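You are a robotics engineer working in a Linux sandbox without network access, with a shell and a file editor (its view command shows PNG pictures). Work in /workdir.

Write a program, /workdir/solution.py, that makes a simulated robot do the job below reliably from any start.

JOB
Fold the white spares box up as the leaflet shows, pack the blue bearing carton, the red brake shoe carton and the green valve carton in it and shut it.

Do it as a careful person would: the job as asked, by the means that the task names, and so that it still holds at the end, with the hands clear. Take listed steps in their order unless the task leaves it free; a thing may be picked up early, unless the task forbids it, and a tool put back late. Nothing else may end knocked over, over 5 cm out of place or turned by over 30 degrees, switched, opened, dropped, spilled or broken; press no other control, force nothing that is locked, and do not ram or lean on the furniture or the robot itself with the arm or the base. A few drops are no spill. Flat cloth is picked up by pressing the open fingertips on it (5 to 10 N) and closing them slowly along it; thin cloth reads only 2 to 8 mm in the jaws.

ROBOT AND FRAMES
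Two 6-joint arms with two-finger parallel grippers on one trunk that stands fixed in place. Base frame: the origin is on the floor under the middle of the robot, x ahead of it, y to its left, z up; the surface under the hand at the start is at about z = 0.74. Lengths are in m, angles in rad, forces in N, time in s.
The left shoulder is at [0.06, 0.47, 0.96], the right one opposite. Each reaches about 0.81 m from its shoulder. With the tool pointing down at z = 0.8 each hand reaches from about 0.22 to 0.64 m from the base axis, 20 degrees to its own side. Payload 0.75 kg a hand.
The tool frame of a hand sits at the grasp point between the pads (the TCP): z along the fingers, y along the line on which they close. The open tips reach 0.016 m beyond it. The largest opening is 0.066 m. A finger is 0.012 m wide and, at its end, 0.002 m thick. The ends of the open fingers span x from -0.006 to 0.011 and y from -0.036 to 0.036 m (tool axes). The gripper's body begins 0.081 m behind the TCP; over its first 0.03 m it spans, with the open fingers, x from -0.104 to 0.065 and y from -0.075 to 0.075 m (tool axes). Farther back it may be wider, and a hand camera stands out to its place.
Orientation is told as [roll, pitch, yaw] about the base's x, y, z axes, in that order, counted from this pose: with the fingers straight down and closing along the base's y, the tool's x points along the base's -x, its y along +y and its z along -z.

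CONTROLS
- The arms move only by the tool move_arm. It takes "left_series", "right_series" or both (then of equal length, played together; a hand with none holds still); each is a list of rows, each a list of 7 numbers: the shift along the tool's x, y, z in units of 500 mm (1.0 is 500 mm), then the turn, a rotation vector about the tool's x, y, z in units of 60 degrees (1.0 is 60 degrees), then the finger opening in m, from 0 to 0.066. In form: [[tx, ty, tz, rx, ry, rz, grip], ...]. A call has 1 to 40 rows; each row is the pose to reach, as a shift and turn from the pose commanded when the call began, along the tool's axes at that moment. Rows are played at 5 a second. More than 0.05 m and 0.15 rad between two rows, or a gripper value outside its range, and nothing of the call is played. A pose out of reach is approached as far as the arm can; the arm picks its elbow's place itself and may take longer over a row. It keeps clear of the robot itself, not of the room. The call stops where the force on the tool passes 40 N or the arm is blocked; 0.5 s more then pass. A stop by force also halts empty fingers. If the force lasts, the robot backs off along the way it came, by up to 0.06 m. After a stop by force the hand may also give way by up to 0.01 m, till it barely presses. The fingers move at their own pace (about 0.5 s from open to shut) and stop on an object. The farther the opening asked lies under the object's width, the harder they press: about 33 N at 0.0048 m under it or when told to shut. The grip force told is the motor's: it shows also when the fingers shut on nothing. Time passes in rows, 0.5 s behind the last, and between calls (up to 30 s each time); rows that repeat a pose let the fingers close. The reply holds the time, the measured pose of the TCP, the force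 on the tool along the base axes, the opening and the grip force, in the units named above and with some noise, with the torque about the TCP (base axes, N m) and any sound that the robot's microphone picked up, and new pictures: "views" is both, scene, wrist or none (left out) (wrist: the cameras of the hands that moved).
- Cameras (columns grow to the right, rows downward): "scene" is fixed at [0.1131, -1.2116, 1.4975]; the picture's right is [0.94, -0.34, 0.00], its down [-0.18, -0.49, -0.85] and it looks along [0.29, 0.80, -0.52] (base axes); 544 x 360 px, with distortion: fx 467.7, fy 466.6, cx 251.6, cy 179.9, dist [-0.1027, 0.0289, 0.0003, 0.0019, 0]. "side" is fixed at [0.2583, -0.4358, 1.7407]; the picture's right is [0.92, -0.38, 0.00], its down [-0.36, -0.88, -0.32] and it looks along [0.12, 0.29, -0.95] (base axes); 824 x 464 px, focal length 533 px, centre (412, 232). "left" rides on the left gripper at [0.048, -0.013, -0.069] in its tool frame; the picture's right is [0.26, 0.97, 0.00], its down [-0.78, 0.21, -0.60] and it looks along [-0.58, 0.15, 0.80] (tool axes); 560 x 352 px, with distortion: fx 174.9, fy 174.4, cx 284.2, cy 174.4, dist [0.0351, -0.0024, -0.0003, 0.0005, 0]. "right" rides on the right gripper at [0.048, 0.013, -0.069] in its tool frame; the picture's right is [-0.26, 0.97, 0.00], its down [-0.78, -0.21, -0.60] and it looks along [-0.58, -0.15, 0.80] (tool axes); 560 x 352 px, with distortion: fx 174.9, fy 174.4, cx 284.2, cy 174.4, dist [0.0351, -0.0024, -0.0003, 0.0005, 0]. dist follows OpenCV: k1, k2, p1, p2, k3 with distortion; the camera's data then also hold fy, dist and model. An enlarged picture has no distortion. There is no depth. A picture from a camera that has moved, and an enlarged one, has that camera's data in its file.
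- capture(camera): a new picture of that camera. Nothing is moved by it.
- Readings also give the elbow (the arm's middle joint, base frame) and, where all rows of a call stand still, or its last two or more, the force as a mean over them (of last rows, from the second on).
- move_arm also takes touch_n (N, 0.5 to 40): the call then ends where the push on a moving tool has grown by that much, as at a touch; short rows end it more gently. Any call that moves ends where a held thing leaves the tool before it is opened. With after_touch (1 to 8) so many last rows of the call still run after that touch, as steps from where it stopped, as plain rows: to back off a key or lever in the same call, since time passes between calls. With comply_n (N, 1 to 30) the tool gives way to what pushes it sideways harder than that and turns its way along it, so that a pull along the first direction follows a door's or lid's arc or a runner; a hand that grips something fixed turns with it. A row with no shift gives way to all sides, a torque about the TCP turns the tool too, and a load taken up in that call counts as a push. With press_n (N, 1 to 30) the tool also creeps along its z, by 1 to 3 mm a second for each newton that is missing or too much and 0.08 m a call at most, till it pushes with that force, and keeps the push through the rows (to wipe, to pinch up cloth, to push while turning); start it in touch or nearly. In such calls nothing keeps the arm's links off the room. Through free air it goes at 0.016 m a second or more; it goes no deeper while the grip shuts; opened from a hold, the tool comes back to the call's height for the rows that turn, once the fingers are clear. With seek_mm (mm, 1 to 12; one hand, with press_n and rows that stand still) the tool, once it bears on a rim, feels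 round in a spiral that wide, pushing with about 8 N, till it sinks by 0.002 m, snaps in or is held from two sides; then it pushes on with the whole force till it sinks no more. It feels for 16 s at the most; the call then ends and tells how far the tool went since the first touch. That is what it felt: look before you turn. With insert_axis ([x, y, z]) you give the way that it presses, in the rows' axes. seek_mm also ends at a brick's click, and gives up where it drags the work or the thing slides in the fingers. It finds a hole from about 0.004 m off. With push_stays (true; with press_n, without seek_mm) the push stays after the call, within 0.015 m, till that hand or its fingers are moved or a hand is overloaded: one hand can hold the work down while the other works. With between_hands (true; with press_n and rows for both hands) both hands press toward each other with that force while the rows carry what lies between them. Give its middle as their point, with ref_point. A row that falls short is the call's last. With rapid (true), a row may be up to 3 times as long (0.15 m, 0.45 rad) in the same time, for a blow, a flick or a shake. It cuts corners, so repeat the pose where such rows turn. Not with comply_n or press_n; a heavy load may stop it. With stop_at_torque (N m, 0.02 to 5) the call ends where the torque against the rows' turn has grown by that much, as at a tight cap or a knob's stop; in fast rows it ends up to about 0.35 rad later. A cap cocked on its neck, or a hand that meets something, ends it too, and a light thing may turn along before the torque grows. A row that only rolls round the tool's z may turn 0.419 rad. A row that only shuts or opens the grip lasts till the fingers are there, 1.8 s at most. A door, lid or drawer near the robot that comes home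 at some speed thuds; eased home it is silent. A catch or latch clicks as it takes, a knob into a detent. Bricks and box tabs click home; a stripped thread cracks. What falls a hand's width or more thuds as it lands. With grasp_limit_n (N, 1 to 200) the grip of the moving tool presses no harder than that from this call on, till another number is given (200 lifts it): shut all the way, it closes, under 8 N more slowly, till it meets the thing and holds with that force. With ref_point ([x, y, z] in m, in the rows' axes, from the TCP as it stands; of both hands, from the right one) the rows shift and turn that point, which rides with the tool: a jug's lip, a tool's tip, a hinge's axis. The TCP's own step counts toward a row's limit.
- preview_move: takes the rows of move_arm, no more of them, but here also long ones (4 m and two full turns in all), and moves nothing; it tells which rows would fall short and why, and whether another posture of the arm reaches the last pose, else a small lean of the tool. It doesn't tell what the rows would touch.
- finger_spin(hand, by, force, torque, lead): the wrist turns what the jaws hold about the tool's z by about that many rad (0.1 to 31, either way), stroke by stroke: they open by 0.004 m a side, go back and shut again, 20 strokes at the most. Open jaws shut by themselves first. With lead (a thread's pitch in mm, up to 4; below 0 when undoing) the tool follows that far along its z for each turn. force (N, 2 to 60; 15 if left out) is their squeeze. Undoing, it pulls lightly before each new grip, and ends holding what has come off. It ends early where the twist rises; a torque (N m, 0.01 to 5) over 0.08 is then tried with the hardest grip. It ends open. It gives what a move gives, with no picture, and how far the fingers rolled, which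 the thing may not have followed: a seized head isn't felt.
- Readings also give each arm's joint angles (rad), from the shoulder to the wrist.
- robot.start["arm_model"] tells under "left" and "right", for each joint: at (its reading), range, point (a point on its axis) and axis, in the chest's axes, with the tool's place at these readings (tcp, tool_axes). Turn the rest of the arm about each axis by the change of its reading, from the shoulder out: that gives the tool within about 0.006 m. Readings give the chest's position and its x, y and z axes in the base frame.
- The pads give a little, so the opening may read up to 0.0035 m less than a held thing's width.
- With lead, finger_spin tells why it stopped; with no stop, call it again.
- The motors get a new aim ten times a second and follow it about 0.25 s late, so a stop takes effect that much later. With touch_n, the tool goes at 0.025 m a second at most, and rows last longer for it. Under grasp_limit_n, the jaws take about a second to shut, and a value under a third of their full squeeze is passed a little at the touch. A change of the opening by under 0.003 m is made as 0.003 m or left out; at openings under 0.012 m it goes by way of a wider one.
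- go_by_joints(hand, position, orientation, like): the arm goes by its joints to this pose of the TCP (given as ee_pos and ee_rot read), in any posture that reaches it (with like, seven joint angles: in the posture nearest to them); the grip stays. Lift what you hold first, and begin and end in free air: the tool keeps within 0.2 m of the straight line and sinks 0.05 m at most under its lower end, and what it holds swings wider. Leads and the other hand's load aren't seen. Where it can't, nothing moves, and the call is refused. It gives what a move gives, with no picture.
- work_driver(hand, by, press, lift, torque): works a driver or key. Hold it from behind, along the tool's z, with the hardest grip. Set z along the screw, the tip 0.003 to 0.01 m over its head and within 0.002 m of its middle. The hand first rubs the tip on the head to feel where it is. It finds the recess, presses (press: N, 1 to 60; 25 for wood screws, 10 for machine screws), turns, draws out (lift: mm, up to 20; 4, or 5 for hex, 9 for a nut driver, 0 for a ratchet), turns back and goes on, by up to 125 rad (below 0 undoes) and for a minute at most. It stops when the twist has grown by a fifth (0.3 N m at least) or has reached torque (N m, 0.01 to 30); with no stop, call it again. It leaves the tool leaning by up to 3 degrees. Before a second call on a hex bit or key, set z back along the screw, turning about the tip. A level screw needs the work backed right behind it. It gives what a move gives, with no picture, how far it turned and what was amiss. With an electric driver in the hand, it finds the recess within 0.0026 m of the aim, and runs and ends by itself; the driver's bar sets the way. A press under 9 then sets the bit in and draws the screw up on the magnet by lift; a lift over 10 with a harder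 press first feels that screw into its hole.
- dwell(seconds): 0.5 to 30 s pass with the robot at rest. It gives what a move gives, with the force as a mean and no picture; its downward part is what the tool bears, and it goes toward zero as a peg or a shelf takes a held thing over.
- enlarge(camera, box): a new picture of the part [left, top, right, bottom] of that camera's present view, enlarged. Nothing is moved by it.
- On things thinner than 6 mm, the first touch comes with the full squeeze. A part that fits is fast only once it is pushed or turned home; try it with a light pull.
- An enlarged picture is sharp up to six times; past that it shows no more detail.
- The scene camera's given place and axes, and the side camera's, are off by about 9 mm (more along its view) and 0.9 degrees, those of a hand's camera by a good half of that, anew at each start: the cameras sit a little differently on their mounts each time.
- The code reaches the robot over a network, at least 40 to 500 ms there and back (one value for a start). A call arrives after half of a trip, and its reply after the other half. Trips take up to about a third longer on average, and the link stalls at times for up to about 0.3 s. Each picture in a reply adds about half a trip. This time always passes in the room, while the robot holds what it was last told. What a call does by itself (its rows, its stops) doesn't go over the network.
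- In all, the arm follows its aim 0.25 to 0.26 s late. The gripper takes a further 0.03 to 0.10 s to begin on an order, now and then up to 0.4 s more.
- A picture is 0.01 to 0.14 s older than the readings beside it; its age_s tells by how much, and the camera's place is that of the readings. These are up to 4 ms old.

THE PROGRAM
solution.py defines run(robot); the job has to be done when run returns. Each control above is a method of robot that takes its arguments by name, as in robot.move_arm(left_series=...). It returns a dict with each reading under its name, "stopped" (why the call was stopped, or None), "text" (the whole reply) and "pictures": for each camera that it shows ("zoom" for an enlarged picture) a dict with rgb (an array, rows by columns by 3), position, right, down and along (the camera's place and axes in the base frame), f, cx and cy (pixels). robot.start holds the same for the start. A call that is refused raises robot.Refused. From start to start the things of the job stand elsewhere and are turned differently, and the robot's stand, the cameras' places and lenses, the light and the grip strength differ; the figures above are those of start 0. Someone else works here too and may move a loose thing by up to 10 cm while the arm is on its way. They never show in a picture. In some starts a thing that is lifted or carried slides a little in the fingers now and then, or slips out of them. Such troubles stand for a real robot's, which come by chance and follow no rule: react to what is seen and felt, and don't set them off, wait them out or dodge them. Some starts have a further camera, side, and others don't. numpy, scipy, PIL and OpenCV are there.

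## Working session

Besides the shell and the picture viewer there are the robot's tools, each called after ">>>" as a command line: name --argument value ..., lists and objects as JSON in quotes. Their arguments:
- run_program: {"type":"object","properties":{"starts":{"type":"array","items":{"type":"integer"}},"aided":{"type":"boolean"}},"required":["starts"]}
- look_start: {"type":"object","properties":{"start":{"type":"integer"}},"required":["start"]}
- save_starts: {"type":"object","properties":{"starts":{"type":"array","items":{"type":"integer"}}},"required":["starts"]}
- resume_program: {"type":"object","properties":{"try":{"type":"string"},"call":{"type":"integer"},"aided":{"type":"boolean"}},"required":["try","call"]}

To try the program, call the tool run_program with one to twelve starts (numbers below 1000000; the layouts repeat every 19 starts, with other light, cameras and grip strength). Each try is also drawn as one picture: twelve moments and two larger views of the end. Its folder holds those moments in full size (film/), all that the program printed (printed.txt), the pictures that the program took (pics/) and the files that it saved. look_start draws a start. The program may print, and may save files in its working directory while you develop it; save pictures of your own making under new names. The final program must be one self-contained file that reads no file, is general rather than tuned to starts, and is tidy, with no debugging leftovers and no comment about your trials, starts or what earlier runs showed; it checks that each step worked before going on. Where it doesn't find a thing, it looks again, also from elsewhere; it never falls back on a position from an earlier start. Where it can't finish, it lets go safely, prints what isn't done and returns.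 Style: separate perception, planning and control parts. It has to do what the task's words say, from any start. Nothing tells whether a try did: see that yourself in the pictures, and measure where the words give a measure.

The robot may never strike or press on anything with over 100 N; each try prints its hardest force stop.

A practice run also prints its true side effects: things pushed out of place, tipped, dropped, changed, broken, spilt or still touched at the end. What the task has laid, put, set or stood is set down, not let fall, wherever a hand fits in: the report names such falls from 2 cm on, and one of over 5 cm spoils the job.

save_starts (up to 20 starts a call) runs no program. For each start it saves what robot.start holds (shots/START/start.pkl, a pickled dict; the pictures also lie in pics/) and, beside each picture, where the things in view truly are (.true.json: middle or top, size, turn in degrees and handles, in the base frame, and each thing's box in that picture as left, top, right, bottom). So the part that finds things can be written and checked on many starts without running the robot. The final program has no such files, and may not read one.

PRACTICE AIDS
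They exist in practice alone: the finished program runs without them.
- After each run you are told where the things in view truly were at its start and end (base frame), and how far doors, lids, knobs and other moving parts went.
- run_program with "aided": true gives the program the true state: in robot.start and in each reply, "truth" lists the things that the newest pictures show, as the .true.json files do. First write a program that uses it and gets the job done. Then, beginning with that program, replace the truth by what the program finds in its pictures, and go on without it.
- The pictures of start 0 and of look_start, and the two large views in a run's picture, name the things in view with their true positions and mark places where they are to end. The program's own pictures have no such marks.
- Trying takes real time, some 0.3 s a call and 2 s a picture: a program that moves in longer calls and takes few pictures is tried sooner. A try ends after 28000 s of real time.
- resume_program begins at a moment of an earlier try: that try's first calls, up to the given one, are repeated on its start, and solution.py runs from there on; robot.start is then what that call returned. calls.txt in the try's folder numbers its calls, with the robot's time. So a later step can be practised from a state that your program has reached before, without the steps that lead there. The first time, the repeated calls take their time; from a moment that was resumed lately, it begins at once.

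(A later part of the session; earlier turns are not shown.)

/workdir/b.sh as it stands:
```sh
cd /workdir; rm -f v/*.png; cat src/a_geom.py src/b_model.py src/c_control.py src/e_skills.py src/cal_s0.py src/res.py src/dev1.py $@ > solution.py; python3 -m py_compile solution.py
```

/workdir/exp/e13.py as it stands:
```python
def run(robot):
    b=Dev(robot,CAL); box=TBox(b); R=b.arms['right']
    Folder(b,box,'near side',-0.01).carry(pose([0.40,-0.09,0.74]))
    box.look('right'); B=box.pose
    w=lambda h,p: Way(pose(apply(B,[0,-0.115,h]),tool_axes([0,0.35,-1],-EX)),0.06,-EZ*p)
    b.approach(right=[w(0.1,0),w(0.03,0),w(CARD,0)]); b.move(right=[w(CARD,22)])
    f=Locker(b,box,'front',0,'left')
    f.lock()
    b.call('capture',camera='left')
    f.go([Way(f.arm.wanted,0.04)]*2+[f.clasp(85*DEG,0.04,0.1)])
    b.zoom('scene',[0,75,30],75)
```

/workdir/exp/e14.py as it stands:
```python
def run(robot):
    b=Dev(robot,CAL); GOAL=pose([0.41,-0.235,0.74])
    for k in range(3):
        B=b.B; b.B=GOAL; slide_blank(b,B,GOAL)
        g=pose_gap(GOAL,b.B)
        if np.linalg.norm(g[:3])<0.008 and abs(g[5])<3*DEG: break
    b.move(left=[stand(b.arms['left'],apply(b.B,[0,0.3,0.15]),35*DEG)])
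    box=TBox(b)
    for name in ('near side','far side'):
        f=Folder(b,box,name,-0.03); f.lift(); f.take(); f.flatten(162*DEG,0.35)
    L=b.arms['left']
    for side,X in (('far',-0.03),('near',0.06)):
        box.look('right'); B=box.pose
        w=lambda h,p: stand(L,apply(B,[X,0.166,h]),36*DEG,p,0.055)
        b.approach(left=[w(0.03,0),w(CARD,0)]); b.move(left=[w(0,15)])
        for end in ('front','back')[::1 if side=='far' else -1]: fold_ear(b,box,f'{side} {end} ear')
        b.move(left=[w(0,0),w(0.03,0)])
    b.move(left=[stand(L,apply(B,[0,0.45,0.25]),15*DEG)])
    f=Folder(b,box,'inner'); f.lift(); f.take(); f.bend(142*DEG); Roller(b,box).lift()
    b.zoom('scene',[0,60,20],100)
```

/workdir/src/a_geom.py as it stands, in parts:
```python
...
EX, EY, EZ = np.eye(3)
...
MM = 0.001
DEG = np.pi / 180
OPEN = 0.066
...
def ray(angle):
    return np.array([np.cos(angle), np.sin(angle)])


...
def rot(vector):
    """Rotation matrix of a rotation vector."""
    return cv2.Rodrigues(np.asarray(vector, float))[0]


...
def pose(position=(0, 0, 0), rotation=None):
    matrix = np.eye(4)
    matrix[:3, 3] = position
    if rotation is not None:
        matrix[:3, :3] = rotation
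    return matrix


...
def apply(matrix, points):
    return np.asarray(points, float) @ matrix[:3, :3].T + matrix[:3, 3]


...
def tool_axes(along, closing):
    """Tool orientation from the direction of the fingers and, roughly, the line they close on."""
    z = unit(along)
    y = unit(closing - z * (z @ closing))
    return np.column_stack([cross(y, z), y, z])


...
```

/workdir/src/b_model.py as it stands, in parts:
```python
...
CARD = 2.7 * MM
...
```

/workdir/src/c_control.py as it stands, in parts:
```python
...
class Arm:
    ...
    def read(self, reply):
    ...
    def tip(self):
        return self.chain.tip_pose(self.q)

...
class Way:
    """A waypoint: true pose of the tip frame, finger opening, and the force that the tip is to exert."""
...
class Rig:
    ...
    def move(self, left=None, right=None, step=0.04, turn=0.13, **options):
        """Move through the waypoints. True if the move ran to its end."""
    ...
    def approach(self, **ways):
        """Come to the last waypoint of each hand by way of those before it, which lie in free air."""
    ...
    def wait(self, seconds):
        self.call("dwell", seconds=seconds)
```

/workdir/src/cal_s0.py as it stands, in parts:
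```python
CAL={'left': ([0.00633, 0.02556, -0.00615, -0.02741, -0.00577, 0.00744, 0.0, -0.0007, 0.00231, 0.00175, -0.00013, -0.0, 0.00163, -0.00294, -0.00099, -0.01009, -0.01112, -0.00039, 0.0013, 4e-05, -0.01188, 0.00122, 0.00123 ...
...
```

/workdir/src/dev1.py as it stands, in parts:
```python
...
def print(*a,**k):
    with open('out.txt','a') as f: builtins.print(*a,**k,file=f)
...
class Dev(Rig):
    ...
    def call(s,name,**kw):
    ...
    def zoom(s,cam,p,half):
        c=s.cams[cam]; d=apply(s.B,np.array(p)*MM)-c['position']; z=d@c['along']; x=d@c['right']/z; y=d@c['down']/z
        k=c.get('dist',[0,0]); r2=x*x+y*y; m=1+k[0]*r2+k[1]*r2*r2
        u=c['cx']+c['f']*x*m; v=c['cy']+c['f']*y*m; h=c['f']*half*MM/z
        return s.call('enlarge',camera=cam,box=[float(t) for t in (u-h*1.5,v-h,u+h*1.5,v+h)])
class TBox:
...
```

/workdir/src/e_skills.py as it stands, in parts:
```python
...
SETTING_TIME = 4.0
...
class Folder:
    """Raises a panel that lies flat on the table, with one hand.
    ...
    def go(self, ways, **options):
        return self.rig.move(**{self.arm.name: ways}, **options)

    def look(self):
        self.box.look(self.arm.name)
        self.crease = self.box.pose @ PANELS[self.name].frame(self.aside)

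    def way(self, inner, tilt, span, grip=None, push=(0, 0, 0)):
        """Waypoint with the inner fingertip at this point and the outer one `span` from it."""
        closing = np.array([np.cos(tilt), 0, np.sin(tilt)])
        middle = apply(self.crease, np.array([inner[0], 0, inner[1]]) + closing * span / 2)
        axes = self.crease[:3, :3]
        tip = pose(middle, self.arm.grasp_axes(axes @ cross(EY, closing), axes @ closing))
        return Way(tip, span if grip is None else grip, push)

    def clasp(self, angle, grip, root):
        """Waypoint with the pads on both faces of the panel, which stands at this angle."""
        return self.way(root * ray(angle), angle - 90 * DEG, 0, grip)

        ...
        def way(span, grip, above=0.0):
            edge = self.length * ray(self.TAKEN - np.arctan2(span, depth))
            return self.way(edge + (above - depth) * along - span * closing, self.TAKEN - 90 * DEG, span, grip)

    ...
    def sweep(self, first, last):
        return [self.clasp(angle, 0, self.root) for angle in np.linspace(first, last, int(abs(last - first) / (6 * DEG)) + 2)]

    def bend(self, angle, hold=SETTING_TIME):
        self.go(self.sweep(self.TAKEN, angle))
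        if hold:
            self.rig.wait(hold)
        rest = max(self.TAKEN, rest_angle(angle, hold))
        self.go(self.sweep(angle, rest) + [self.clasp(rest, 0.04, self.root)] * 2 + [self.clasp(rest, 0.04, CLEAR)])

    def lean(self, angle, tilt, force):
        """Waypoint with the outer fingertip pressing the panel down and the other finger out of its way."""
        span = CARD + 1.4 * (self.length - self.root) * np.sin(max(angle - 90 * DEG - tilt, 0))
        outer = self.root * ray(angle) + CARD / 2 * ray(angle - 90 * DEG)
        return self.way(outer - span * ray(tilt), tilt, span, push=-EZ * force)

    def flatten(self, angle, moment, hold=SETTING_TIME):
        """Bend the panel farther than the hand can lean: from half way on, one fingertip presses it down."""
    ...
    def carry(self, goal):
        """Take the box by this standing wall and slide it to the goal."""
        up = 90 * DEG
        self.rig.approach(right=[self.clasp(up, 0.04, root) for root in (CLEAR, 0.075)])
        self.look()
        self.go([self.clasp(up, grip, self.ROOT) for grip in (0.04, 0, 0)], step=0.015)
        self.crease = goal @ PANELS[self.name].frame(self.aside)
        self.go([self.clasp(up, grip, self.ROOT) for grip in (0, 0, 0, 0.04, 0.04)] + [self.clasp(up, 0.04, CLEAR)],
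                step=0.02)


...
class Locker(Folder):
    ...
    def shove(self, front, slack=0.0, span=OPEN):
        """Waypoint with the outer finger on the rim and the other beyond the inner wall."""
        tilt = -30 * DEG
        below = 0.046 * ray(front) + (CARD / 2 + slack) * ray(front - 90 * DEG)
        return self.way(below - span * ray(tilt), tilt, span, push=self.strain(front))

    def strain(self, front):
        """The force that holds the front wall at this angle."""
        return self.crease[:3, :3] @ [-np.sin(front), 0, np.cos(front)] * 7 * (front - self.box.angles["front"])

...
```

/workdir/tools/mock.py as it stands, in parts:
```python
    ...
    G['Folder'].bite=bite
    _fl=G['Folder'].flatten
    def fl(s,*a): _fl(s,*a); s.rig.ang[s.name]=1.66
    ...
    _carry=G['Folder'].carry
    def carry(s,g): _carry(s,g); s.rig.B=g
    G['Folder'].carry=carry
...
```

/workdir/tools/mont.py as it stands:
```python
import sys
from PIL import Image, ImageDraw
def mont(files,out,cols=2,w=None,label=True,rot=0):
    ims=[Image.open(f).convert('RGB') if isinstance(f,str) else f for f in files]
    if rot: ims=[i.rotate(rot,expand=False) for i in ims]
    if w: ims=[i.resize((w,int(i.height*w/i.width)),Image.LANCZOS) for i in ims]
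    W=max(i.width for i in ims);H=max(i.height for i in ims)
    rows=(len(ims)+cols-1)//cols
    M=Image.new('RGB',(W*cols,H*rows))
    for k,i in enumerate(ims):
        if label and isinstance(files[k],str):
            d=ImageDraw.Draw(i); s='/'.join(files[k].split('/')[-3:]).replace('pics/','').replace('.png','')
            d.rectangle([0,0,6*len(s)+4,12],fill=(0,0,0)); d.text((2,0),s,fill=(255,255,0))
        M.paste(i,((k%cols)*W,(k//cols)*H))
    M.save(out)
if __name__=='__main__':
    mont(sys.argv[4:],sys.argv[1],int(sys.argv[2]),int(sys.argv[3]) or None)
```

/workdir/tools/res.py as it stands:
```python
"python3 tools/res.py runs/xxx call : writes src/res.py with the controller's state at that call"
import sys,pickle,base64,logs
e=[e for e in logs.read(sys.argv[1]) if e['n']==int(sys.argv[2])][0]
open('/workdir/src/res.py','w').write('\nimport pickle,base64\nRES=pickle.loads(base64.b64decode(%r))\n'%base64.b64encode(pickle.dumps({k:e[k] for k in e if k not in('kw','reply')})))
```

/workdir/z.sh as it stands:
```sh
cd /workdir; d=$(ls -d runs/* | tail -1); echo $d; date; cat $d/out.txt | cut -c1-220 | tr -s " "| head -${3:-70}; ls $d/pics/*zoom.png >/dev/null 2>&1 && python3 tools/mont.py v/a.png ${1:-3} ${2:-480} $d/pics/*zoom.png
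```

>>> run_program --starts '[0]' --aided true

```text
start 0: the program crashed; ended at 133 s after 56 calls; force stops 0; side effects: spares inner is still touched; picture: runs/035_start0/film.png
truly, at the start (base frame, m): white spares box middle [0.474, -0.168, 0.741], turned 163.0 degrees; blue bearing carton middle [0.361, 0.139, 0.749], turned 21.0 degrees; white spares box inside top [0.473, -0.17, 0.743], turned 163.0 degrees; red brake shoe carton middle [0.565, 0.133, 0.749], turned 143.0 degrees; green valve carton middle [0.342, 0.055, 0.749], turned 156.0 degrees; grey hip guide middle [0.385, 0.272, 0.781], turned -90.0 degrees; white spares box right back ear middle [0.32, -0.233, 0.741], turned to 0.0 degrees (shut 90.0, open 0.0); white spares box right side middle [0.352, -0.13, 0.741], turned to 0.0 degrees (shut 90.0, open 0.0); white spares box back wall middle [0.442, -0.272, 0.741], turned to -0.0 degrees (shut 90.0, open 0.0); white spares box right lid wing middle [0.298, -0.338, 0.741], turned to 0.0 degrees (shut 90.0, open 0.0); white spares box right front ear middle [0.383, -0.028, 0.741], turned to -0.0 degrees (shut 90.0, open 0.0); white spares box lid middle [0.412, -0.37, 0.741], turned to 0.0 degrees (shut 90.0, open 0.0); green foam cell middle [0.36, 0.345, 0.768], turned -88.0 degrees; white spares box front wall middle [0.506, -0.065, 0.741], turned to -0.0 degrees (shut 90.0, open 0.0); grey hip guide middle [0.53, 0.272, 0.781], turned -90.0 degrees; yellow foam cell middle [0.443, 0.345, 0.762], turned -88.0 degrees
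truly, at the end (base frame, m): white spares box middle [0.395, -0.231, 0.742], turned 175.0 degrees; blue bearing carton middle [0.361, 0.139, 0.749], turned 21.0 degrees; white spares box inside top [0.395, -0.232, 0.743], turned 175.0 degrees; red brake shoe carton middle [0.565, 0.133, 0.749], turned 143.0 degrees; green valve carton middle [0.342, 0.055, 0.749], turned 156.0 degrees; white spares box inner wall middle [0.41, -0.064, 0.741], turned to 0.1 degrees (shut 90.0, open 0.0); white spares box wall top middle [0.408, -0.093, 0.741], turned to -0.1 degrees (shut 90.0, open 0.0); white spares box left front ear middle [0.515, -0.134, 0.766], turned to -1.2 degrees (shut 90.0, open 0.0); white spares box front wall middle [0.405, -0.123, 0.741], turned to -0.0 degrees (shut 90.0, open 0.0); white spares box right front ear middle [0.294, -0.113, 0.766], turned to -1.1 degrees (shut 90.0, open 0.0); white spares box left side middle [0.505, -0.241, 0.767], turned to 70.6 degrees (shut 90.0, open 0.0); white spares box right side middle [0.285, -0.221, 0.766], turned to 69.5 degrees (shut 90.0, open 0.0); white spares box left back ear middle [0.496, -0.348, 0.766], turned to -1.2 degrees (shut 90.0, open 0.0); white spares box back wall middle [0.385, -0.338, 0.742], turned to -0.0 degrees (shut 90.0, open 0.0); white spares box right back ear middle [0.275, -0.328, 0.766], turned to -1.1 degrees (shut 90.0, open 0.0); spares box leaflet middle [0.826, -0.152, 0.873], turned -91.0 degrees
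truly, parts that move: white spares box right back ear turns from 90 (shut) to 0 (open) degrees: 0 at the start, -1.3 to 0.2 on the way, -1.1 at the end; white spares box right side turns from 90 (shut) to 0 (open) degrees: 0 at the start, 0 to 101.5 on the way, 69.5 at the end; white spares box back wall turns from 90 (shut) to 0 (open) degrees: -0 at the start, -0.4 to 0.2 on the way, -0 at the end; white spares box right lid wing turns from 90 (shut) to 0 (open) degrees: 0 at the start, 0 to 0.2 on the way, 0.2 at the end; white spares box right front ear turns from 90 (shut) to 0 (open) degrees: -0 at the start, -1.3 to 0.1 on the way, -1.1 at the end; white spares box lid turns from 90 (shut) to 0 (open) degrees: 0 at the start, -0.1 to 0.1 on the way, -0 at the end; white spares box front wall turns from 90 (shut) to 0 (open) degrees: -0 at the start, -0 to 0.4 on the way, -0 at the end; white spares box inner wall turns from 90 (shut) to 0 (open) degrees: -0 at the start, -0 to 0.2 on the way, 0.1 at the end
Traceback (most recent call last):
  File "solution.py", line 715, in run
    for end in ('front','back')[::1 if side=='far' else -1]: fold_ear(b,box,f'{side} {end} ear')
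                                                             ~~~~~~~~^^^^^^^^^^^^^^^^^^^^^^^^^^^
  File "solution.py", line 608, in fold_ear
    rig.move(right=[way(0, 0.04, 0.06, lean)] + [way(0, grip, lean=lean) for grip in (0.04, 0, 0)] +
    ~~~~~~~~^^^^^^^^^^^^^^^^^^^^^^^^^^^^^^^^^^^^^^^^^^^^^^^^^^^^^^^^^^^^^^^^^^^^^^^^^^^^^^^^^^^^^^^^
  File "solution.py", line 355, in move
    plans = {hand: self.plan(hand, ways, step, turn) for hand, ways in zip(HANDS, (left, right)) if ways}
                   ~~~~~~~~~^^^^^^^^^^^^^^^^^^^^^^^^
  File "solution.py", line 348, in plan
    raise Trouble(f"the {hand} hand cannot reach {way.tip[:3, 3].round(3)}")
<run_path>.Trouble: the right hand cannot reach [ 0.527 -0.122  0.798]
```

```bash
cd /workdir && sh z.sh 1 640 130 | tail -n +9
```

```text
7 t15 l(1 165 5) e(1 -1 0) g0.0/26 r(-1 -109 4) e(-1 1 0) g0.0/26
8 t17 l(1 164 4) e(1 -2 1) g0.0/25 r(-0 -109 2) e(-0 1 1) g0.0/26
9 t18 l(-4 165 5) e(2 3 2) g0.0/26 r(0 -116 2) e(-1 -1 1) g0.0/26 box 0.412 -0.230 -1.4
10 t20 l(-8 161 30) e(-3 -1 -3) g0.0/26 r(3 -113 32) e(3 1 1) g0.0/25 box 0.412 -0.231 -1.1
11 t22 l(-2 300 153) e(-1 0 0) g0.0/26
12 t25 r(-122 -29 100) e(5 1 -0) g66.1/0 box 0.412 -0.231 -1.0
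13 t27 r(-126 -30 49) e(2 -1 -1) g66.1/0
15 t31 r(-128 -33 -1) e(-0 -2 -2) g66.1/0 box 0.412 -0.231 -1.1
16 t33 r(-123 -33 -0) e(0 -3 -2) g58.2/10
17 t35 r(-112 -32 18) e(3 -1 -4) g45.4/0 box 0.413 -0.230 -1.2 ns 8
18 t40 r(-129 -34 50) e(2 -0 -0) g65.8/0 box 0.416 -0.229 -1.7
20 t43 r(-125 -30 -1) e(2 -0 -2) g65.8/0 box 0.416 -0.229 -1.5
21 t45 r(-122 -30 -0) e(1 -1 -2) g59.4/9 box 0.416 -0.229 -1.4
22 t48 r(-113 -30 21) e(2 -1 -2) g54.0/10 box 0.416 -0.229 -1.5 ns 62
23 t52 r(-129 -32 50) e(1 -1 0) g65.8/0 box 0.419 -0.228 -1.9 ns 28
25 t54 r(-125 -30 6) e(4 0 1) g43.7/0
26 t56 r(-107 -29 33) e(5 3 4) g2.0/33 box 0.424 -0.227 -2.2 tilt 1 ns 76 fs 1
27 t58 r(-107 -29 34) e(5 3 4) g2.0/33 box 0.424 -0.227 -2.3 tilt 1
28 t63 r(-83 -31 9) e(-5 -1 -3) g33.9/0 box 0.439 -0.229 -2.7 nbe -1 ns 102 nfe -1
29 t68 box 0.448 -0.230 -1.7 ns 78
30 t71 r(-119 -28 102) e(2 2 0) g44.8/0 box 0.450 -0.230 -2.1 ns 71
31 t73 r(98 -29 99) e(2 -0 -1) g65.8/0 box 0.450 -0.230 -2.2
32 t75 r(96 -29 47) e(0 -1 -3) g65.8/0
34 t80 r(128 -29 -2) e(1 1 -4) g65.8/0
35 t81 r(125 -29 -2) e(-1 -0 -3) g59.1/10 box 0.448 -0.230 -2.4
36 t84 r(117 -28 17) e(-4 -2 -5) g45.9/0 box 0.444 -0.231 -3.1 fs 12
37 t88 r(137 -27 49) e(1 -1 -1) g66.1/0 box 0.443 -0.231 -3.1
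39 t92 r(126 -30 -2) e(-2 -0 -4) g65.5/0
40 t93 r(123 -31 -2) e(1 -1 -3) g58.5/10 box 0.444 -0.231 -3.1
41 t96 r(121 -29 18) e(-1 -3 -4) g47.9/5 box 0.436 -0.232 -4.7 ns 70 fs 58
42 t100 r(138 -25 48) e(1 1 -2) g65.5/0 box 0.433 -0.232 -4.5 fs 26
44 t102 r(129 -29 3) e(-0 1 -3) g43.7/0
45 t104 r(108 -29 28) e(0 -0 -3) g2.0/33 box 0.432 -0.233 -4.8 fs 78
46 t106 r(108 -29 28) e(-0 -0 -3) g2.0/34
47 t111 r(89 -32 0) e(-5 -5 -12) g31.9/0 box 0.398 -0.231 -5.5 fbe -1 ffe -1 fs 82
48 t116 box 0.397 -0.231 -5.3
49 t119 r(128 -26 98) e(0 2 -3) g44.8/0 box 0.395 -0.230 -5.0 fs 71
51 t122 l(-32 165 32) e(-2 -1 -1) g54.9/0
52 t123 l(-31 165 7) e(-1 -1 1) g54.9/0
53 t125 l(-32 165 4) e(-0 -1 1) g54.9/0 box 0.395 -0.231 -5.3
54 t131 r(107 123 99) e(1 1 -2) g39.8/0
55 t133 r(104 121 69) e(-0 -1 -3) g39.8/0
```

```bash
cd /workdir && python3 tools/res.py runs/035_start0 27 && cat > exp/e15.py <<'E'
def run(robot):
    b=Dev(robot,CAL); box=TBox(b); R=b.arms['right']
    f=Folder(b,box,'near side',-0.03); f.root=0.032
    f.go(f.sweep(f.TAKEN,138*DEG))
    for a in range(141,160,3):
        f.go([f.clasp(a*DEG,0,f.root)]*2); print('  cmd',a,'hand',round(90+np.arcsin(R.tip[:3,2]@f.crease[:3,0])/DEG,1),R.force)
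        if a in(147,159): b.zoom('scene',[-30,-30,50],110)
    b.wait(4)
    f.go(f.sweep(159*DEG,90*DEG)+[f.clasp(90*DEG,0.04,f.root)]*3+[f.clasp(90*DEG,0.04,0.1)])
    b.wait(10); b.wait(30)
E
sh b.sh exp/e15.py && python3 tools/mock.py runs/035_start0 27
```

```text
mock ok 16.69999999999998
```

>>> resume_program --try "035_start0" --call 27 --aided true

```text
start 0: the program ran to its end; ended at 123 s after 14 calls; force stops 1, the hardest at 40 N; side effects: none; picture: runs/036_start0/film.png
truly, at the start (base frame, m): white spares box middle [0.474, -0.168, 0.741], turned 163.0 degrees; blue bearing carton middle [0.361, 0.139, 0.749], turned 21.0 degrees; white spares box inside top [0.473, -0.17, 0.743], turned 163.0 degrees; red brake shoe carton middle [0.565, 0.133, 0.749], turned 143.0 degrees; green valve carton middle [0.342, 0.055, 0.749], turned 156.0 degrees; grey hip guide middle [0.385, 0.272, 0.781], turned -90.0 degrees; white spares box right back ear middle [0.32, -0.233, 0.741], turned to 0.0 degrees (shut 90.0, open 0.0); white spares box right side middle [0.352, -0.13, 0.741], turned to 0.0 degrees (shut 90.0, open 0.0); white spares box back wall middle [0.442, -0.272, 0.741], turned to -0.0 degrees (shut 90.0, open 0.0); white spares box right lid wing middle [0.298, -0.338, 0.741], turned to 0.0 degrees (shut 90.0, open 0.0); white spares box right front ear middle [0.383, -0.028, 0.741], turned to -0.0 degrees (shut 90.0, open 0.0); white spares box lid middle [0.412, -0.37, 0.741], turned to 0.0 degrees (shut 90.0, open 0.0); green foam cell middle [0.36, 0.345, 0.768], turned -88.0 degrees; white spares box front wall middle [0.506, -0.065, 0.741], turned to -0.0 degrees (shut 90.0, open 0.0); grey hip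 guide middle [0.53, 0.272, 0.781], turned -90.0 degrees; yellow foam cell middle [0.443, 0.345, 0.762], turned -88.0 degrees
truly, at the end (base frame, m): white spares box middle [0.421, -0.231, 0.742], turned 178.0 degrees; blue bearing carton middle [0.361, 0.139, 0.749], turned 21.0 degrees; white spares box inside top [0.421, -0.233, 0.743], turned 178.0 degrees; red brake shoe carton middle [0.565, 0.133, 0.749], turned 143.0 degrees; green valve carton middle [0.342, 0.055, 0.749], turned 156.0 degrees; white spares box right side middle [0.318, -0.227, 0.768], turned to 84.9 degrees (shut 90.0, open 0.0); white spares box right back ear middle [0.31, -0.334, 0.768], turned to -6.4 degrees (shut 90.0, open 0.0); white spares box right front ear middle [0.318, -0.12, 0.768], turned to -6.4 degrees (shut 90.0, open 0.0); white spares box back wall middle [0.417, -0.339, 0.742], turned to -0.1 degrees (shut 90.0, open 0.0); white spares box front wall middle [0.425, -0.123, 0.742], turned to 0.9 degrees (shut 90.0, open 0.0); white spares box inner wall middle [0.428, -0.064, 0.743], turned to 0.1 degrees (shut 90.0, open 0.0); white spares box wall top middle [0.427, -0.093, 0.742], turned to 0.1 degrees (shut 90.0, open 0.0); white spares box right lid wing middle [0.296, -0.441, 0.742], turned to 0.2 degrees (shut 90.0, open 0.0); grey hip guide middle [0.385, 0.272, 0.781], turned -90.0 degrees; white spares box lid middle [0.413, -0.442, 0.741], turned to 0.0 degrees (shut 90.0, open 0.0); white spares box left side middle [0.549, -0.236, 0.742], turned to 1.2 degrees (shut 90.0, open 0.0)
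truly, parts that move: white spares box right back ear turns from 90 (shut) to 0 (open) degrees: 0 at the start, -17.5 to 0.2 on the way, -6.4 at the end; white spares box right side turns from 90 (shut) to 0 (open) degrees: 0 at the start, 0 to 142.5 on the way, 84.9 at the end; white spares box back wall turns from 90 (shut) to 0 (open) degrees: -0 at the start, -0.4 to 1.7 on the way, -0.1 at the end; white spares box right lid wing turns from 90 (shut) to 0 (open) degrees: 0 at the start, 0 to 0.2 on the way, 0.2 at the end; white spares box right front ear turns from 90 (shut) to 0 (open) degrees: -0 at the start, -17.5 to 0.1 on the way, -6.4 at the end; white spares box lid turns from 90 (shut) to 0 (open) degrees: 0 at the start, -0.1 to 0.2 on the way, 0 at the end; white spares box front wall turns from 90 (shut) to 0 (open) degrees: -0 at the start, -0 to 0.9 on the way, 0.9 at the end; white spares box inner wall turns from 90 (shut) to 0 (open) degrees: -0 at the start, -0 to 0.2 on the way, 0.1 at the end
```

```bash
cd /workdir && sh z.sh 2 560 130
```

```text
runs/036_start0
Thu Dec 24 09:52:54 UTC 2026
28 t61 r(-80 -29 22) e(3 1 -0) g2.0/33 box 0.429 -0.226 -1.9 ns 136 nfe -1 fs 1
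29 t62 r(-79 -29 22) e(3 1 0) g2.0/33 box 0.429 -0.226 -1.7 nbe -4 ns 138 nfe -4
 cmd 141 hand 140.7 [-10.4 -4.2 5.1]
30 t63 r(-79 -29 20) e(2 1 0) g2.2/33 box 0.430 -0.226 -1.7 nbe -7 ns 140 nfe -7
 cmd 144 hand 143.8 [-10.2 -3.5 5.6]
31 t65 r(-78 -29 20) e(2 2 1) g2.5/33 box 0.430 -0.226 -1.6 nbe -11 ns 142 nfe -10
 cmd 147 hand 146.9 [-10.8 -4.6 5.1]
32 t65 box 0.430 -0.226 -1.7
33 t67 r(-78 -29 21) e(4 3 4) g2.5/33 box 0.432 -0.225 -2.0 tilt 1 nbe -16 nfe -16
 cmd 150 hand 149.4 [-13.1 -5.4 11.3]
34 t68 r(-77 -29 28) e(8 5 12) g2.5/33 box 0.436 -0.223 -2.0 tilt 3 back 1 fs 3
 cmd 153 hand 151.6 [-15.9 -5.9 23.3]
35 t70 r(-75 -29 34) e(11 7 20) g2.5/33 box 0.439 -0.222 -2.2 tilt 5 nfe -17 fs 5
 cmd 156 hand 153.8 [-20.1 -7. 32.3]
36 t71 r(-76 -29 36) e(13 8 23) g2.5/33 box 0.442 -0.221 -2.3 tilt 6 nbe -17 STOP row 2 (right hand): the force on the tool passed its limit at 40 N (the reading
 cmd 159 hand 154.1 [9.7 4.6 1.9]
37 t71 box 0.442 -0.221 -2.3 tilt 5
39 t81 r(-99 -28 102) e(-1 -2 0) g39.8/0 box 0.421 -0.231 -2.2 nbe -6 ns 85 back -0 nfe -6 fs 1
```

View /workdir/v/a.png

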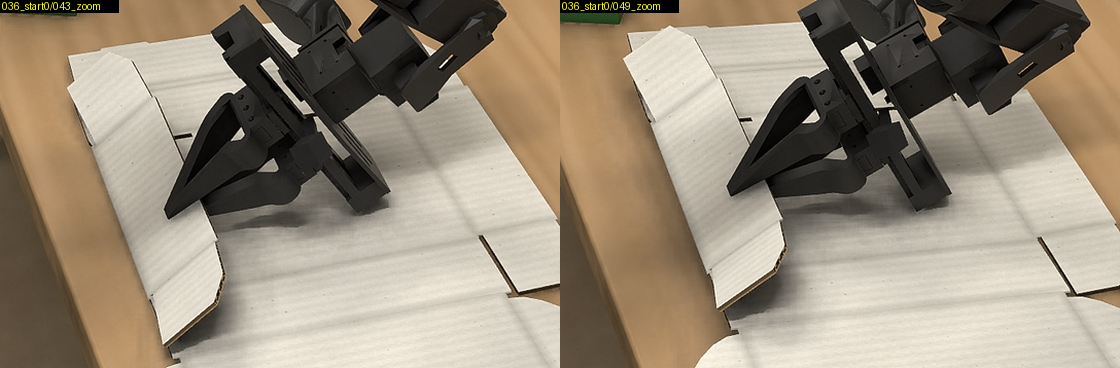

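```bash
cd /workdir && cp src/e_skills.py exp/old_skills_a.py && python3 - <<'E'
s=open('src/e_skills.py').read()
a=s.index('    def lean(self'); b=s.index('    def carry(')
s=s[:a]+s[b:]
s=s.replace('''    def bend(self, angle, hold=SETTING_TIME):
''','''    def bend(self, hold=SETTING_TIME):
        angle = np.pi - np.arctan2(0.083, self.root + 0.097)
''')
s=s.replace("up = 90 * DEG","up = 86 * DEG")
open('src/e_skills.py','w').write(s)
s=open('tools/mock.py').read().replace(".flatten",".bend").replace("=1.66","=1.48")
open('tools/mock.py','w').write(s)
s=open('exp/e14.py').read().replace("f.flatten(162*DEG,0.35)","f.bend()").replace("f.bend(142*DEG)","f.bend()").replace("    b.zoom('scene',[0,60,20],100)\n","""    Folder(b,box,'near side',-0.01).carry(pose([0.40,-0.09,0.74]))
    box.look('right'); B=box.pose
    w=lambda h,p: Way(pose(apply(B,[0,-0.115,h]),tool_axes([0,0.35,-1],-EX)),0.06,-EZ*p)
    b.approach(right=[w(0.1,0),w(0.03,0),w(CARD,0)]); b.move(right=[w(CARD,22)])
    f=Locker(b,box,'front',0,'left')
    b.approach(left=[f.way((0.01, height), -30 * DEG, OPEN) for height in (0.15, 0.12)]); f.look()
""")
open('exp/e14.py','w').write(s)
E
sh b.sh exp/e14.py && python3 tools/mock.py 0
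```

```text
mock ok 246.7000000000001
```

>>> run_program --starts '[0]' --aided true

```text
start 0: the program ran to its end; ended at 364 s after 139 calls; force stops 0; side effects: spares back is still touched; picture: runs/037_start0/film.png
truly, at the start (base frame, m): white spares box middle [0.474, -0.168, 0.741], turned 163.0 degrees; blue bearing carton middle [0.361, 0.139, 0.749], turned 21.0 degrees; white spares box inside top [0.473, -0.17, 0.743], turned 163.0 degrees; red brake shoe carton middle [0.565, 0.133, 0.749], turned 143.0 degrees; green valve carton middle [0.342, 0.055, 0.749], turned 156.0 degrees; grey hip guide middle [0.385, 0.272, 0.781], turned -90.0 degrees; white spares box right back ear middle [0.32, -0.233, 0.741], turned to 0.0 degrees (shut 90.0, open 0.0); white spares box right side middle [0.352, -0.13, 0.741], turned to 0.0 degrees (shut 90.0, open 0.0); white spares box back wall middle [0.442, -0.272, 0.741], turned to -0.0 degrees (shut 90.0, open 0.0); white spares box right lid wing middle [0.298, -0.338, 0.741], turned to 0.0 degrees (shut 90.0, open 0.0); white spares box right front ear middle [0.383, -0.028, 0.741], turned to -0.0 degrees (shut 90.0, open 0.0); white spares box lid middle [0.412, -0.37, 0.741], turned to 0.0 degrees (shut 90.0, open 0.0); green foam cell middle [0.36, 0.345, 0.768], turned -88.0 degrees; white spares box front wall middle [0.506, -0.065, 0.741], turned to -0.0 degrees (shut 90.0, open 0.0); grey hip guide middle [0.53, 0.272, 0.781], turned -90.0 degrees; yellow foam cell middle [0.443, 0.345, 0.762], turned -88.0 degrees
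truly, at the end (base frame, m): white spares box middle [0.403, -0.089, 0.741], turned 179.0 degrees; blue bearing carton middle [0.361, 0.139, 0.749], turned 21.0 degrees; white spares box inside top [0.403, -0.091, 0.743], turned 179.0 degrees; red brake shoe carton middle [0.565, 0.133, 0.749], turned 143.0 degrees; green valve carton middle [0.342, 0.055, 0.749], turned 156.0 degrees; white spares box back wall middle [0.402, -0.198, 0.741], turned to -0.0 degrees (shut 90.0, open 0.0); white spares box inner wall middle [0.404, 0.013, 0.808], turned to 78.3 degrees (shut 90.0, open 0.0); white spares box wall top middle [0.405, 0.028, 0.785], turned to 1.3 degrees (shut 90.0, open 0.0); white spares box right back ear middle [0.326, -0.172, 0.771], turned to 80.3 degrees (shut 90.0, open 0.0); white spares box left back ear middle [0.482, -0.174, 0.774], turned to 79.6 degrees (shut 90.0, open 0.0); white spares box lid middle [0.401, -0.301, 0.742], turned to 0.1 degrees (shut 90.0, open 0.0); white spares box front wall middle [0.404, 0.009, 0.762], turned to 50.8 degrees (shut 90.0, open 0.0); white spares box right front ear middle [0.328, -0.006, 0.771], turned to 81.5 degrees (shut 90.0, open 0.0); white spares box left front ear middle [0.483, -0.006, 0.774], turned to 79.3 degrees (shut 90.0, open 0.0); white spares box right lid wing middle [0.284, -0.303, 0.742], turned to 0.1 degrees (shut 90.0, open 0.0); white spares box left lid wing middle [0.519, -0.305, 0.742], turned to 0.6 degrees (shut 90.0, open 0.0)
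truly, parts that move: white spares box right back ear turns from 90 (shut) to 0 (open) degrees: 0 at the start, -11.8 to 139.5 on the way, 80.3 at the end; white spares box right side turns from 90 (shut) to 0 (open) degrees: 0 at the start, 0 to 141.7 on the way, 82.7 at the end; white spares box back wall turns from 90 (shut) to 0 (open) degrees: -0 at the start, -0.6 to 0.2 on the way, -0 at the end; white spares box right lid wing turns from 90 (shut) to 0 (open) degrees: 0 at the start, 0 to 0.1 on the way, 0.1 at the end; white spares box right front ear turns from 90 (shut) to 0 (open) degrees: -0 at the start, -11.6 to 140.2 on the way, 81.5 at the end; white spares box lid turns from 90 (shut) to 0 (open) degrees: 0 at the start, -0.3 to 0.2 on the way, 0.1 at the end; white spares box front wall turns from 90 (shut) to 0 (open) degrees: -0 at the start, -2.8 to 92.8 on the way, 50.8 at the end; white spares box inner wall turns from 90 (shut) to 0 (open) degrees: -0 at the start, -0 to 134.8 on the way, 78.3 at the end
```

```bash
cd /workdir && sh z.sh 1 640 230 | grep -E "runs|ns|fs|e [0-9]|front|inner|STOP" | sed 's/ [lr](.*) g/ g/'; tail -3 $(ls -d runs/*|tail -1)/out.txt
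```

```text
runs/037_start0
17 t36 g45.4/0 box 0.411 -0.231 -1.3 ns 8
22 t48 g54.6/9 box 0.415 -0.229 -1.5 ns 62
23 t52 g66.1/0 box 0.417 -0.228 -1.8 ns 28
26 t57 g2.0/33 box 0.423 -0.227 -2.0 tilt 1 ns 77
27 t58 g2.0/33 box 0.423 -0.227 -2.2 tilt 1 fs 1
28 t62 g2.8/33 box 0.422 -0.227 -1.7 nbe -4 ns 140 nfe -4
29 t67 nbe -12 ns 142 nfe -12
30 t71 g39.8/0 box 0.418 -0.228 -1.5 nbe -1 ns 82 nfe -1
36 t84 g49.3/0 box 0.411 -0.229 -2.7 fs 12
41 t96 g48.2/9 box 0.404 -0.229 -4.2 fs 57
42 t100 g65.8/0 box 0.402 -0.230 -3.9 fs 26
45 t104 g2.0/33 box 0.402 -0.229 -4.6 fs 78
47 t109 g3.1/33 box 0.404 -0.231 -5.3 ns 81 fbe -5 ffe -5 fs 140
48 t114 fbe -15 ffe -15 fs 143
49 t118 g39.8/0 box 0.407 -0.233 -3.7 fbe -2 ffe -2 fs 83
57 t140 g2.2/33 box 0.405 -0.233 -4.1 front -3 inner 2 ffe 136
59 t149 g29.7/0 box 0.405 -0.233 -3.9 front -1 inner 1 ffe 79
63 t163 g2.0/32 box 0.405 -0.233 -4.2 front 0 fbe 138 fs 85
65 t172 g29.7/0 box 0.405 -0.233 -4.2 fbe 80 fs 84
74 t193 g1.7/34 box 0.406 -0.233 -3.9 nbe 139 ns 87
76 t202 g29.7/0 box 0.405 -0.233 -3.9 nbe 81 ns 82
80 t215 g1.7/32 ns 86 nfe 140
82 t224 g29.7/0 ns 83 nfe 82
90 t242 g52.9/10 box 0.405 -0.238 -3.4 inner 41 top 9
91 t246 g66.1/0 box 0.404 -0.240 -3.4 inner 16 top 1
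95 t255 g47.9/9 box 0.402 -0.246 -2.4 inner 60 top 6
96 t259 g66.1/0 box 0.402 -0.247 -2.3 inner 29 top 0
99 t264 g2.0/33 box 0.403 -0.247 -1.7 front 3 inner 66 top 10
101 t269 g1.7/32 box 0.402 -0.251 -1.1 inner 133
102 t274 inner 135
103 t278 g39.8/0 box 0.398 -0.246 -2.5 front 1 inner 78 top 1
109 t288 g58.0/9 box 0.398 -0.245 -2.5 inner 88
110 t291 g55.7/10 box 0.397 -0.248 -1.5 front 45 top 4 fs 82
112 t300 g66.1/0 box 0.397 -0.254 -1.9 front 23 inner 79 top 2
117 t310 g49.0/10 box 0.396 -0.257 -0.9 ns 80 nfe 85 front 72 ffe 85 fs 80
119 t319 g65.8/0 box 0.395 -0.262 -0.8 nfe 82 front 39 ffe 79
123 t327 g42.0/4 box 0.394 -0.264 -0.6 front 43
124 t329 g37.5/0 ns 79 nfe 103 front 93 ffe 102 fs 78
125 t334 nfe 104 ffe 103
126 t339 g66.1/0 box 0.393 -0.270 -0.6 nfe 82 front 52 ffe 80
131 t348 g1.7/33 box 0.393 -0.271 -0.8 ns 85 nfe 83
132 t353 g39.8/0 box 0.403 -0.090 -0.5 ns 83 nfe 82 front 51
136 t360 r(0 -115 2) e(1 1 -0) g59.9/0 box 0.403 -0.089 -0.5
137 t362 l(-3 117 137) e(-3 -3 2) g66.1/0
138 t364 l(-2 118 106) e(-1 -1 1) g66.1/0
```

```bash
cd /workdir && python3 tools/res.py runs/037_start0 139 && cat > exp/e16.py <<'E'
def run(robot):
    b=Dev(robot,CAL); box=TBox(b); L=b.arms['left']
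    f=Locker(b,box,'front',0,'left'); F=82*DEG
    front=box.angles['front']
    f.go([f.shove(front, 0.01)], step=0.015)
    f.go([f.shove(a) for a in np.linspace(front, F, 7)],views='wrist')
    def pinch(top,inner,h,r=0.035,down=0,under=0):
        hinge=0.053*ray(F)+0.0068*ray(top*DEG)
        P=hinge+r*ray(inner*DEG)+CARD/2*ray((inner-90)*DEG); Q=h*ray(F)+CARD/2*ray(F-90*DEG)
        span=np.linalg.norm(Q-P)
        return f.way(P,np.arctan2(*(Q-P)[::-1]),span,span-under,push=f.strain(F)*0.046/h-EZ*down)
    last=(84,162,0.046,0.035,0,0)
    for k,shape in enumerate([(88,180,0.038,0.035,4,0),(92,200,0.027,0.035,6,0),(96,212,0.025,0.035,3,0.001),(104,225,0.025,0.035,3,0.002),(114,238,0.025,0.035,3,0.003),(124,250,0.025,0.035,3,0.004),(134,262,0.024,0.035,3,0.006)]):
        f.go([pinch(*s) for s in np.linspace(last,shape,4)[(k>0):]],step=0.008); last=shape
        print('   ',L.force)
        if k in(1,3,6): b.zoom('scene',[0,75,30],75)
E
sh b.sh exp/e16.py && python3 tools/mock.py runs/037_start0 139
```

```text
    [ 0.  -0.4 -0.6]
10 t16 l(-21 56 26) e(-21 -23 -1) g10.5/10
    [ 0.  -0.4 -0.6]

  File "/workdir/solution.py", line 693, in run
    f.go([pinch(*s) for s in np.linspace(last,shape,4)[(k>0):]],step=0.008); last=shape
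  File "/workdir/solution.py", line 417, in go
    return self.rig.move(**{self.arm.name: ways}, **options)
  File "/workdir/solution.py", line 355, in move
    plans = {hand: self.plan(hand, ways, step, turn) for hand, ways in zip(HANDS, (left, right)) if ways}
  File "/workdir/solution.py", line 348, in plan
    raise Trouble(f"the {hand} hand cannot reach {way.tip[:3, 3].round(3)}")
<run_path>.Trouble: the left hand cannot reach [ 0.404 -0.007  0.765]
```

>>> resume_program --try "037_start0" --call 139 --aided true

```text
start 0: the program crashed; ended at 381 s after 10 calls; force stops 0; side effects: spares front is still touched; spares inner is still touched; spares back is still touched; picture: runs/038_start0/film.png
truly, at the start (base frame, m): white spares box middle [0.474, -0.168, 0.741], turned 163.0 degrees; blue bearing carton middle [0.361, 0.139, 0.749], turned 21.0 degrees; white spares box inside top [0.473, -0.17, 0.743], turned 163.0 degrees; red brake shoe carton middle [0.565, 0.133, 0.749], turned 143.0 degrees; green valve carton middle [0.342, 0.055, 0.749], turned 156.0 degrees; grey hip guide middle [0.385, 0.272, 0.781], turned -90.0 degrees; white spares box right back ear middle [0.32, -0.233, 0.741], turned to 0.0 degrees (shut 90.0, open 0.0); white spares box right side middle [0.352, -0.13, 0.741], turned to 0.0 degrees (shut 90.0, open 0.0); white spares box back wall middle [0.442, -0.272, 0.741], turned to -0.0 degrees (shut 90.0, open 0.0); white spares box right lid wing middle [0.298, -0.338, 0.741], turned to 0.0 degrees (shut 90.0, open 0.0); white spares box right front ear middle [0.383, -0.028, 0.741], turned to -0.0 degrees (shut 90.0, open 0.0); white spares box lid middle [0.412, -0.37, 0.741], turned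 to 0.0 degrees (shut 90.0, open 0.0); green foam cell middle [0.36, 0.345, 0.768], turned -88.0 degrees; white spares box front wall middle [0.506, -0.065, 0.741], turned to -0.0 degrees (shut 90.0, open 0.0); grey hip guide middle [0.53, 0.272, 0.781], turned -90.0 degrees; yellow foam cell middle [0.443, 0.345, 0.762], turned -88.0 degrees
truly, at the end (base frame, m): white spares box middle [0.405, -0.092, 0.741], turned 179.0 degrees; blue bearing carton middle [0.361, 0.139, 0.749], turned 21.0 degrees; white spares box inside top [0.405, -0.093, 0.743], turned 179.0 degrees; red brake shoe carton middle [0.565, 0.133, 0.749], turned 143.0 degrees; green valve carton middle [0.342, 0.055, 0.749], turned 156.0 degrees; white spares box wall top middle [0.407, -0.012, 0.798], turned to 16.9 degrees (shut 90.0, open 0.0); white spares box inner wall middle [0.406, -0.032, 0.783], turned to 115.8 degrees (shut 90.0, open 0.0); white spares box back wall middle [0.403, -0.2, 0.741], turned to -0.0 degrees (shut 90.0, open 0.0); white spares box front wall middle [0.407, -0.01, 0.768], turned to 90.5 degrees (shut 90.0, open 0.0); white spares box right front ear middle [0.332, -0.012, 0.771], turned to 90.7 degrees (shut 90.0, open 0.0); white spares box right back ear middle [0.328, -0.173, 0.771], turned to 80.3 degrees (shut 90.0, open 0.0); white spares box left back ear middle [0.479, -0.177, 0.771], turned to 79.6 degrees (shut 90.0, open 0.0); white spares box left front ear middle [0.482, -0.016, 0.771], turned to 90.7 degrees (shut 90.0, open 0.0); white spares box lid middle [0.4, -0.303, 0.742], turned to 0.2 degrees (shut 90.0, open 0.0); white spares box right side middle [0.301, -0.089, 0.768], turned to 83.8 degrees (shut 90.0, open 0.0); white spares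 box left side middle [0.509, -0.094, 0.768], turned to 83.8 degrees (shut 90.0, open 0.0)
truly, parts that move: white spares box right back ear turns from 90 (shut) to 0 (open) degrees: 0 at the start, -11.8 to 139.5 on the way, 80.3 at the end; white spares box right side turns from 90 (shut) to 0 (open) degrees: 0 at the start, 0 to 141.7 on the way, 83.8 at the end; white spares box back wall turns from 90 (shut) to 0 (open) degrees: -0 at the start, -0.6 to 1 on the way, -0 at the end; white spares box right lid wing turns from 90 (shut) to 0 (open) degrees: 0 at the start, 0 to 0.1 on the way, 0.1 at the end; white spares box right front ear turns from 90 (shut) to 0 (open) degrees: -0 at the start, -11.6 to 140.2 on the way, 90.7 at the end; white spares box lid turns from 90 (shut) to 0 (open) degrees: 0 at the start, -0.3 to 0.2 on the way, 0.2 at the end; white spares box front wall turns from 90 (shut) to 0 (open) degrees: -0 at the start, -2.8 to 92.8 on the way, 90.5 at the end; white spares box inner wall turns from 90 (shut) to 0 (open) degrees: -0 at the start, -0 to 134.8 on the way, 115.8 at the end
Traceback (most recent call last):
  File "solution.py", line 693, in run
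    f.go([pinch(*s) for s in np.linspace(last,shape,4)[(k>0):]],step=0.008); last=shape
    ~~~~^^^^^^^^^^^^^^^^^^^^^^^^^^^^^^^^^^^^^^^^^^^^^^^^^^^^^^^^^^^^^^^^^^^
  File "solution.py", line 417, in go
    return self.rig.move(**{self.arm.name: ways}, **options)
           ~~~~~~~~~~~~~^^^^^^^^^^^^^^^^^^^^^^^^^^^^^^^^^^^^
  File "solution.py", line 355, in move
    plans = {hand: self.plan(hand, ways, step, turn) for hand, ways in zip(HANDS, (left, right)) if ways}
                   ~~~~~~~~~^^^^^^^^^^^^^^^^^^^^^^^^
  File "solution.py", line 348, in plan
    raise Trouble(f"the {hand} hand cannot reach {way.tip[:3, 3].round(3)}")
<run_path>.Trouble: the left hand cannot reach [ 0.404 -0.007  0.765]
```

```bash
cd /workdir && sh z.sh 3 480 130
```

```text
runs/038_start0
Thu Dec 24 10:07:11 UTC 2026
140 t366 l(-0 91 48) e(-0 0 2) g66.1/0 box 0.403 -0.089 -0.5 nbe 80 ns 83 nfe 82 front 51 inner 78 top 1 fbe 80 ffe 79 fs 78
141 t368 l(0 57 68) e(0 -4 5) g66.1/0 box 0.403 -0.089 -0.5 tilt 1 ns 80 back 1 nfe 88 front 84 ffe 88
142 t371 l(-7 65 51) e(-7 -6 1) g42.3/1 box 0.403 -0.090 -0.5 back -0 front 88 inner 85 ffe 89
 [-7.9 11.2 4.8]
143 t372 l(-7 63 47) e(-6 -8 8) g39.8/9 box 0.404 -0.090 -0.6 nfe 94 front 91 inner 90 ffe 93
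 [-0.5 8.3 16.9]
145 t375 l(-7 65 44) e(-5 -8 10) g34.4/15 box 0.404 -0.091 -0.8 nfe 92 inner 103 top -0 ffe 91 fs 80
 [-9.5 17.8 14.7]
146 t377 l(-6 67 42) e(-4 -9 11) g28.6/27 box 0.405 -0.091 -1.1 ns 81 nfe 90 inner 110 top 5 ffe 90 fs 81
 [-12.4 21.2 16.8]
148 t379 l(-6 68 42) e(-4 -10 13) g24.4/29 box 0.405 -0.091 -1.4 ns 83 inner 114 top 11 fs 83
 [-9.3 20.9 15.9]
149 t381 l(-6 69 41) e(-3 -12 15) g21.6/27 box 0.405 -0.092 -1.4 ns 84 inner 116 top 17 fs 84
 [-11.3 23.7 16.6]
```

View /workdir/v/a.png

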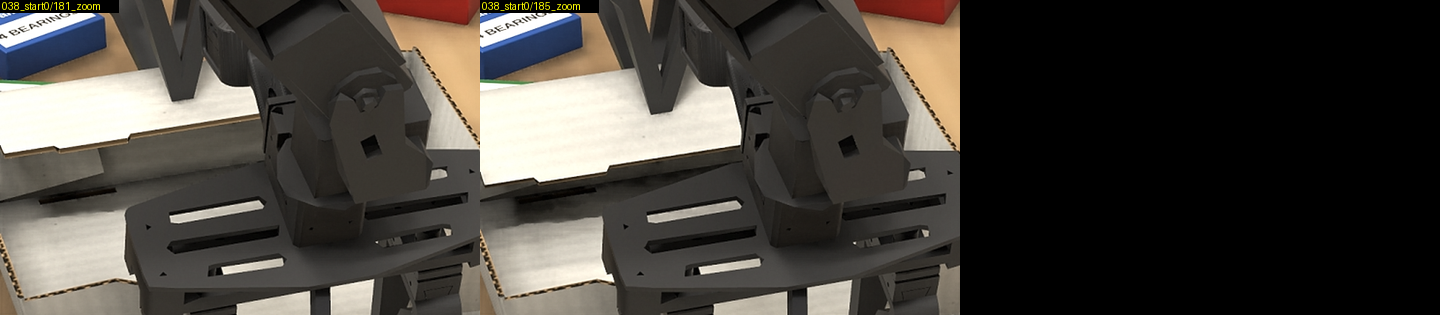

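```bash
cd /workdir && python3 tools/res.py runs/037_start0 127 && cat > exp/e16.py <<'E'
def run(robot):
    b=Dev(robot,CAL); box=TBox(b); L=b.arms['left']
    Folder(b,box,'far side',-0.01).carry(pose([0.365,-0.09,0.74],rot(EZ*14*DEG)))
    box.look('right'); B=box.pose
    w=lambda h,p: Way(B@pose([0,-0.115,h],tool_axes([0,0.35,-1],-EX)),0.06,-EZ*p)
    b.approach(right=[w(0.1,0),w(0.03,0),w(CARD,0)]); b.move(right=[w(CARD,22)])
    f=Locker(b,box,'front',0,'left')
    b.approach(left=[f.way((0.01, height), -30 * DEG, OPEN) for height in (0.15, 0.12)]); f.look()
    F=82*DEG
    front=box.angles['front']
    f.go([f.shove(front, 0.01)], step=0.015)
    f.go([f.shove(a) for a in np.linspace(front, F, 7)],views='wrist')
    def peg(y,z,tilt,span,inward,down,under=0):
        return f.way(np.array([y,z])*MM-span*MM*ray(tilt*DEG),tilt*DEG,span*MM,(span-under)*MM,push=-f.crease[:3,0]*inward-EZ*down)
    last=(8,45,-30,66,3.5,0,0)
    for k,shape in enumerate([(8,45,-38,56,3.5,0,0),(8,45,-30,47,3.5,0,0),(7,44,-5,40,3,5,0),(5,34,-3,36,2.5,14,0),(3,24,-2,31,2,16,0),(2,16,-1,20,2,16,0),(1.4,16,0,9,3,10,9)]):
        f.go([peg(*s) for s in np.linspace(last,shape,5)[1:]],step=0.008); last=shape
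        print('   ',L.force)
        if k in(4,6): b.zoom('scene',[0,75,30],75)
    for p in (20,30): f.go([peg(1.4,16,0,9,3,p,9)]*2); print('   ',L.force)
    b.call('capture',camera='left'); b.call('capture',camera='right')
E
sh b.sh exp/e16.py && python3 tools/mock.py runs/037_start0 127
```

```text
mock ok 41.40000000000001
```

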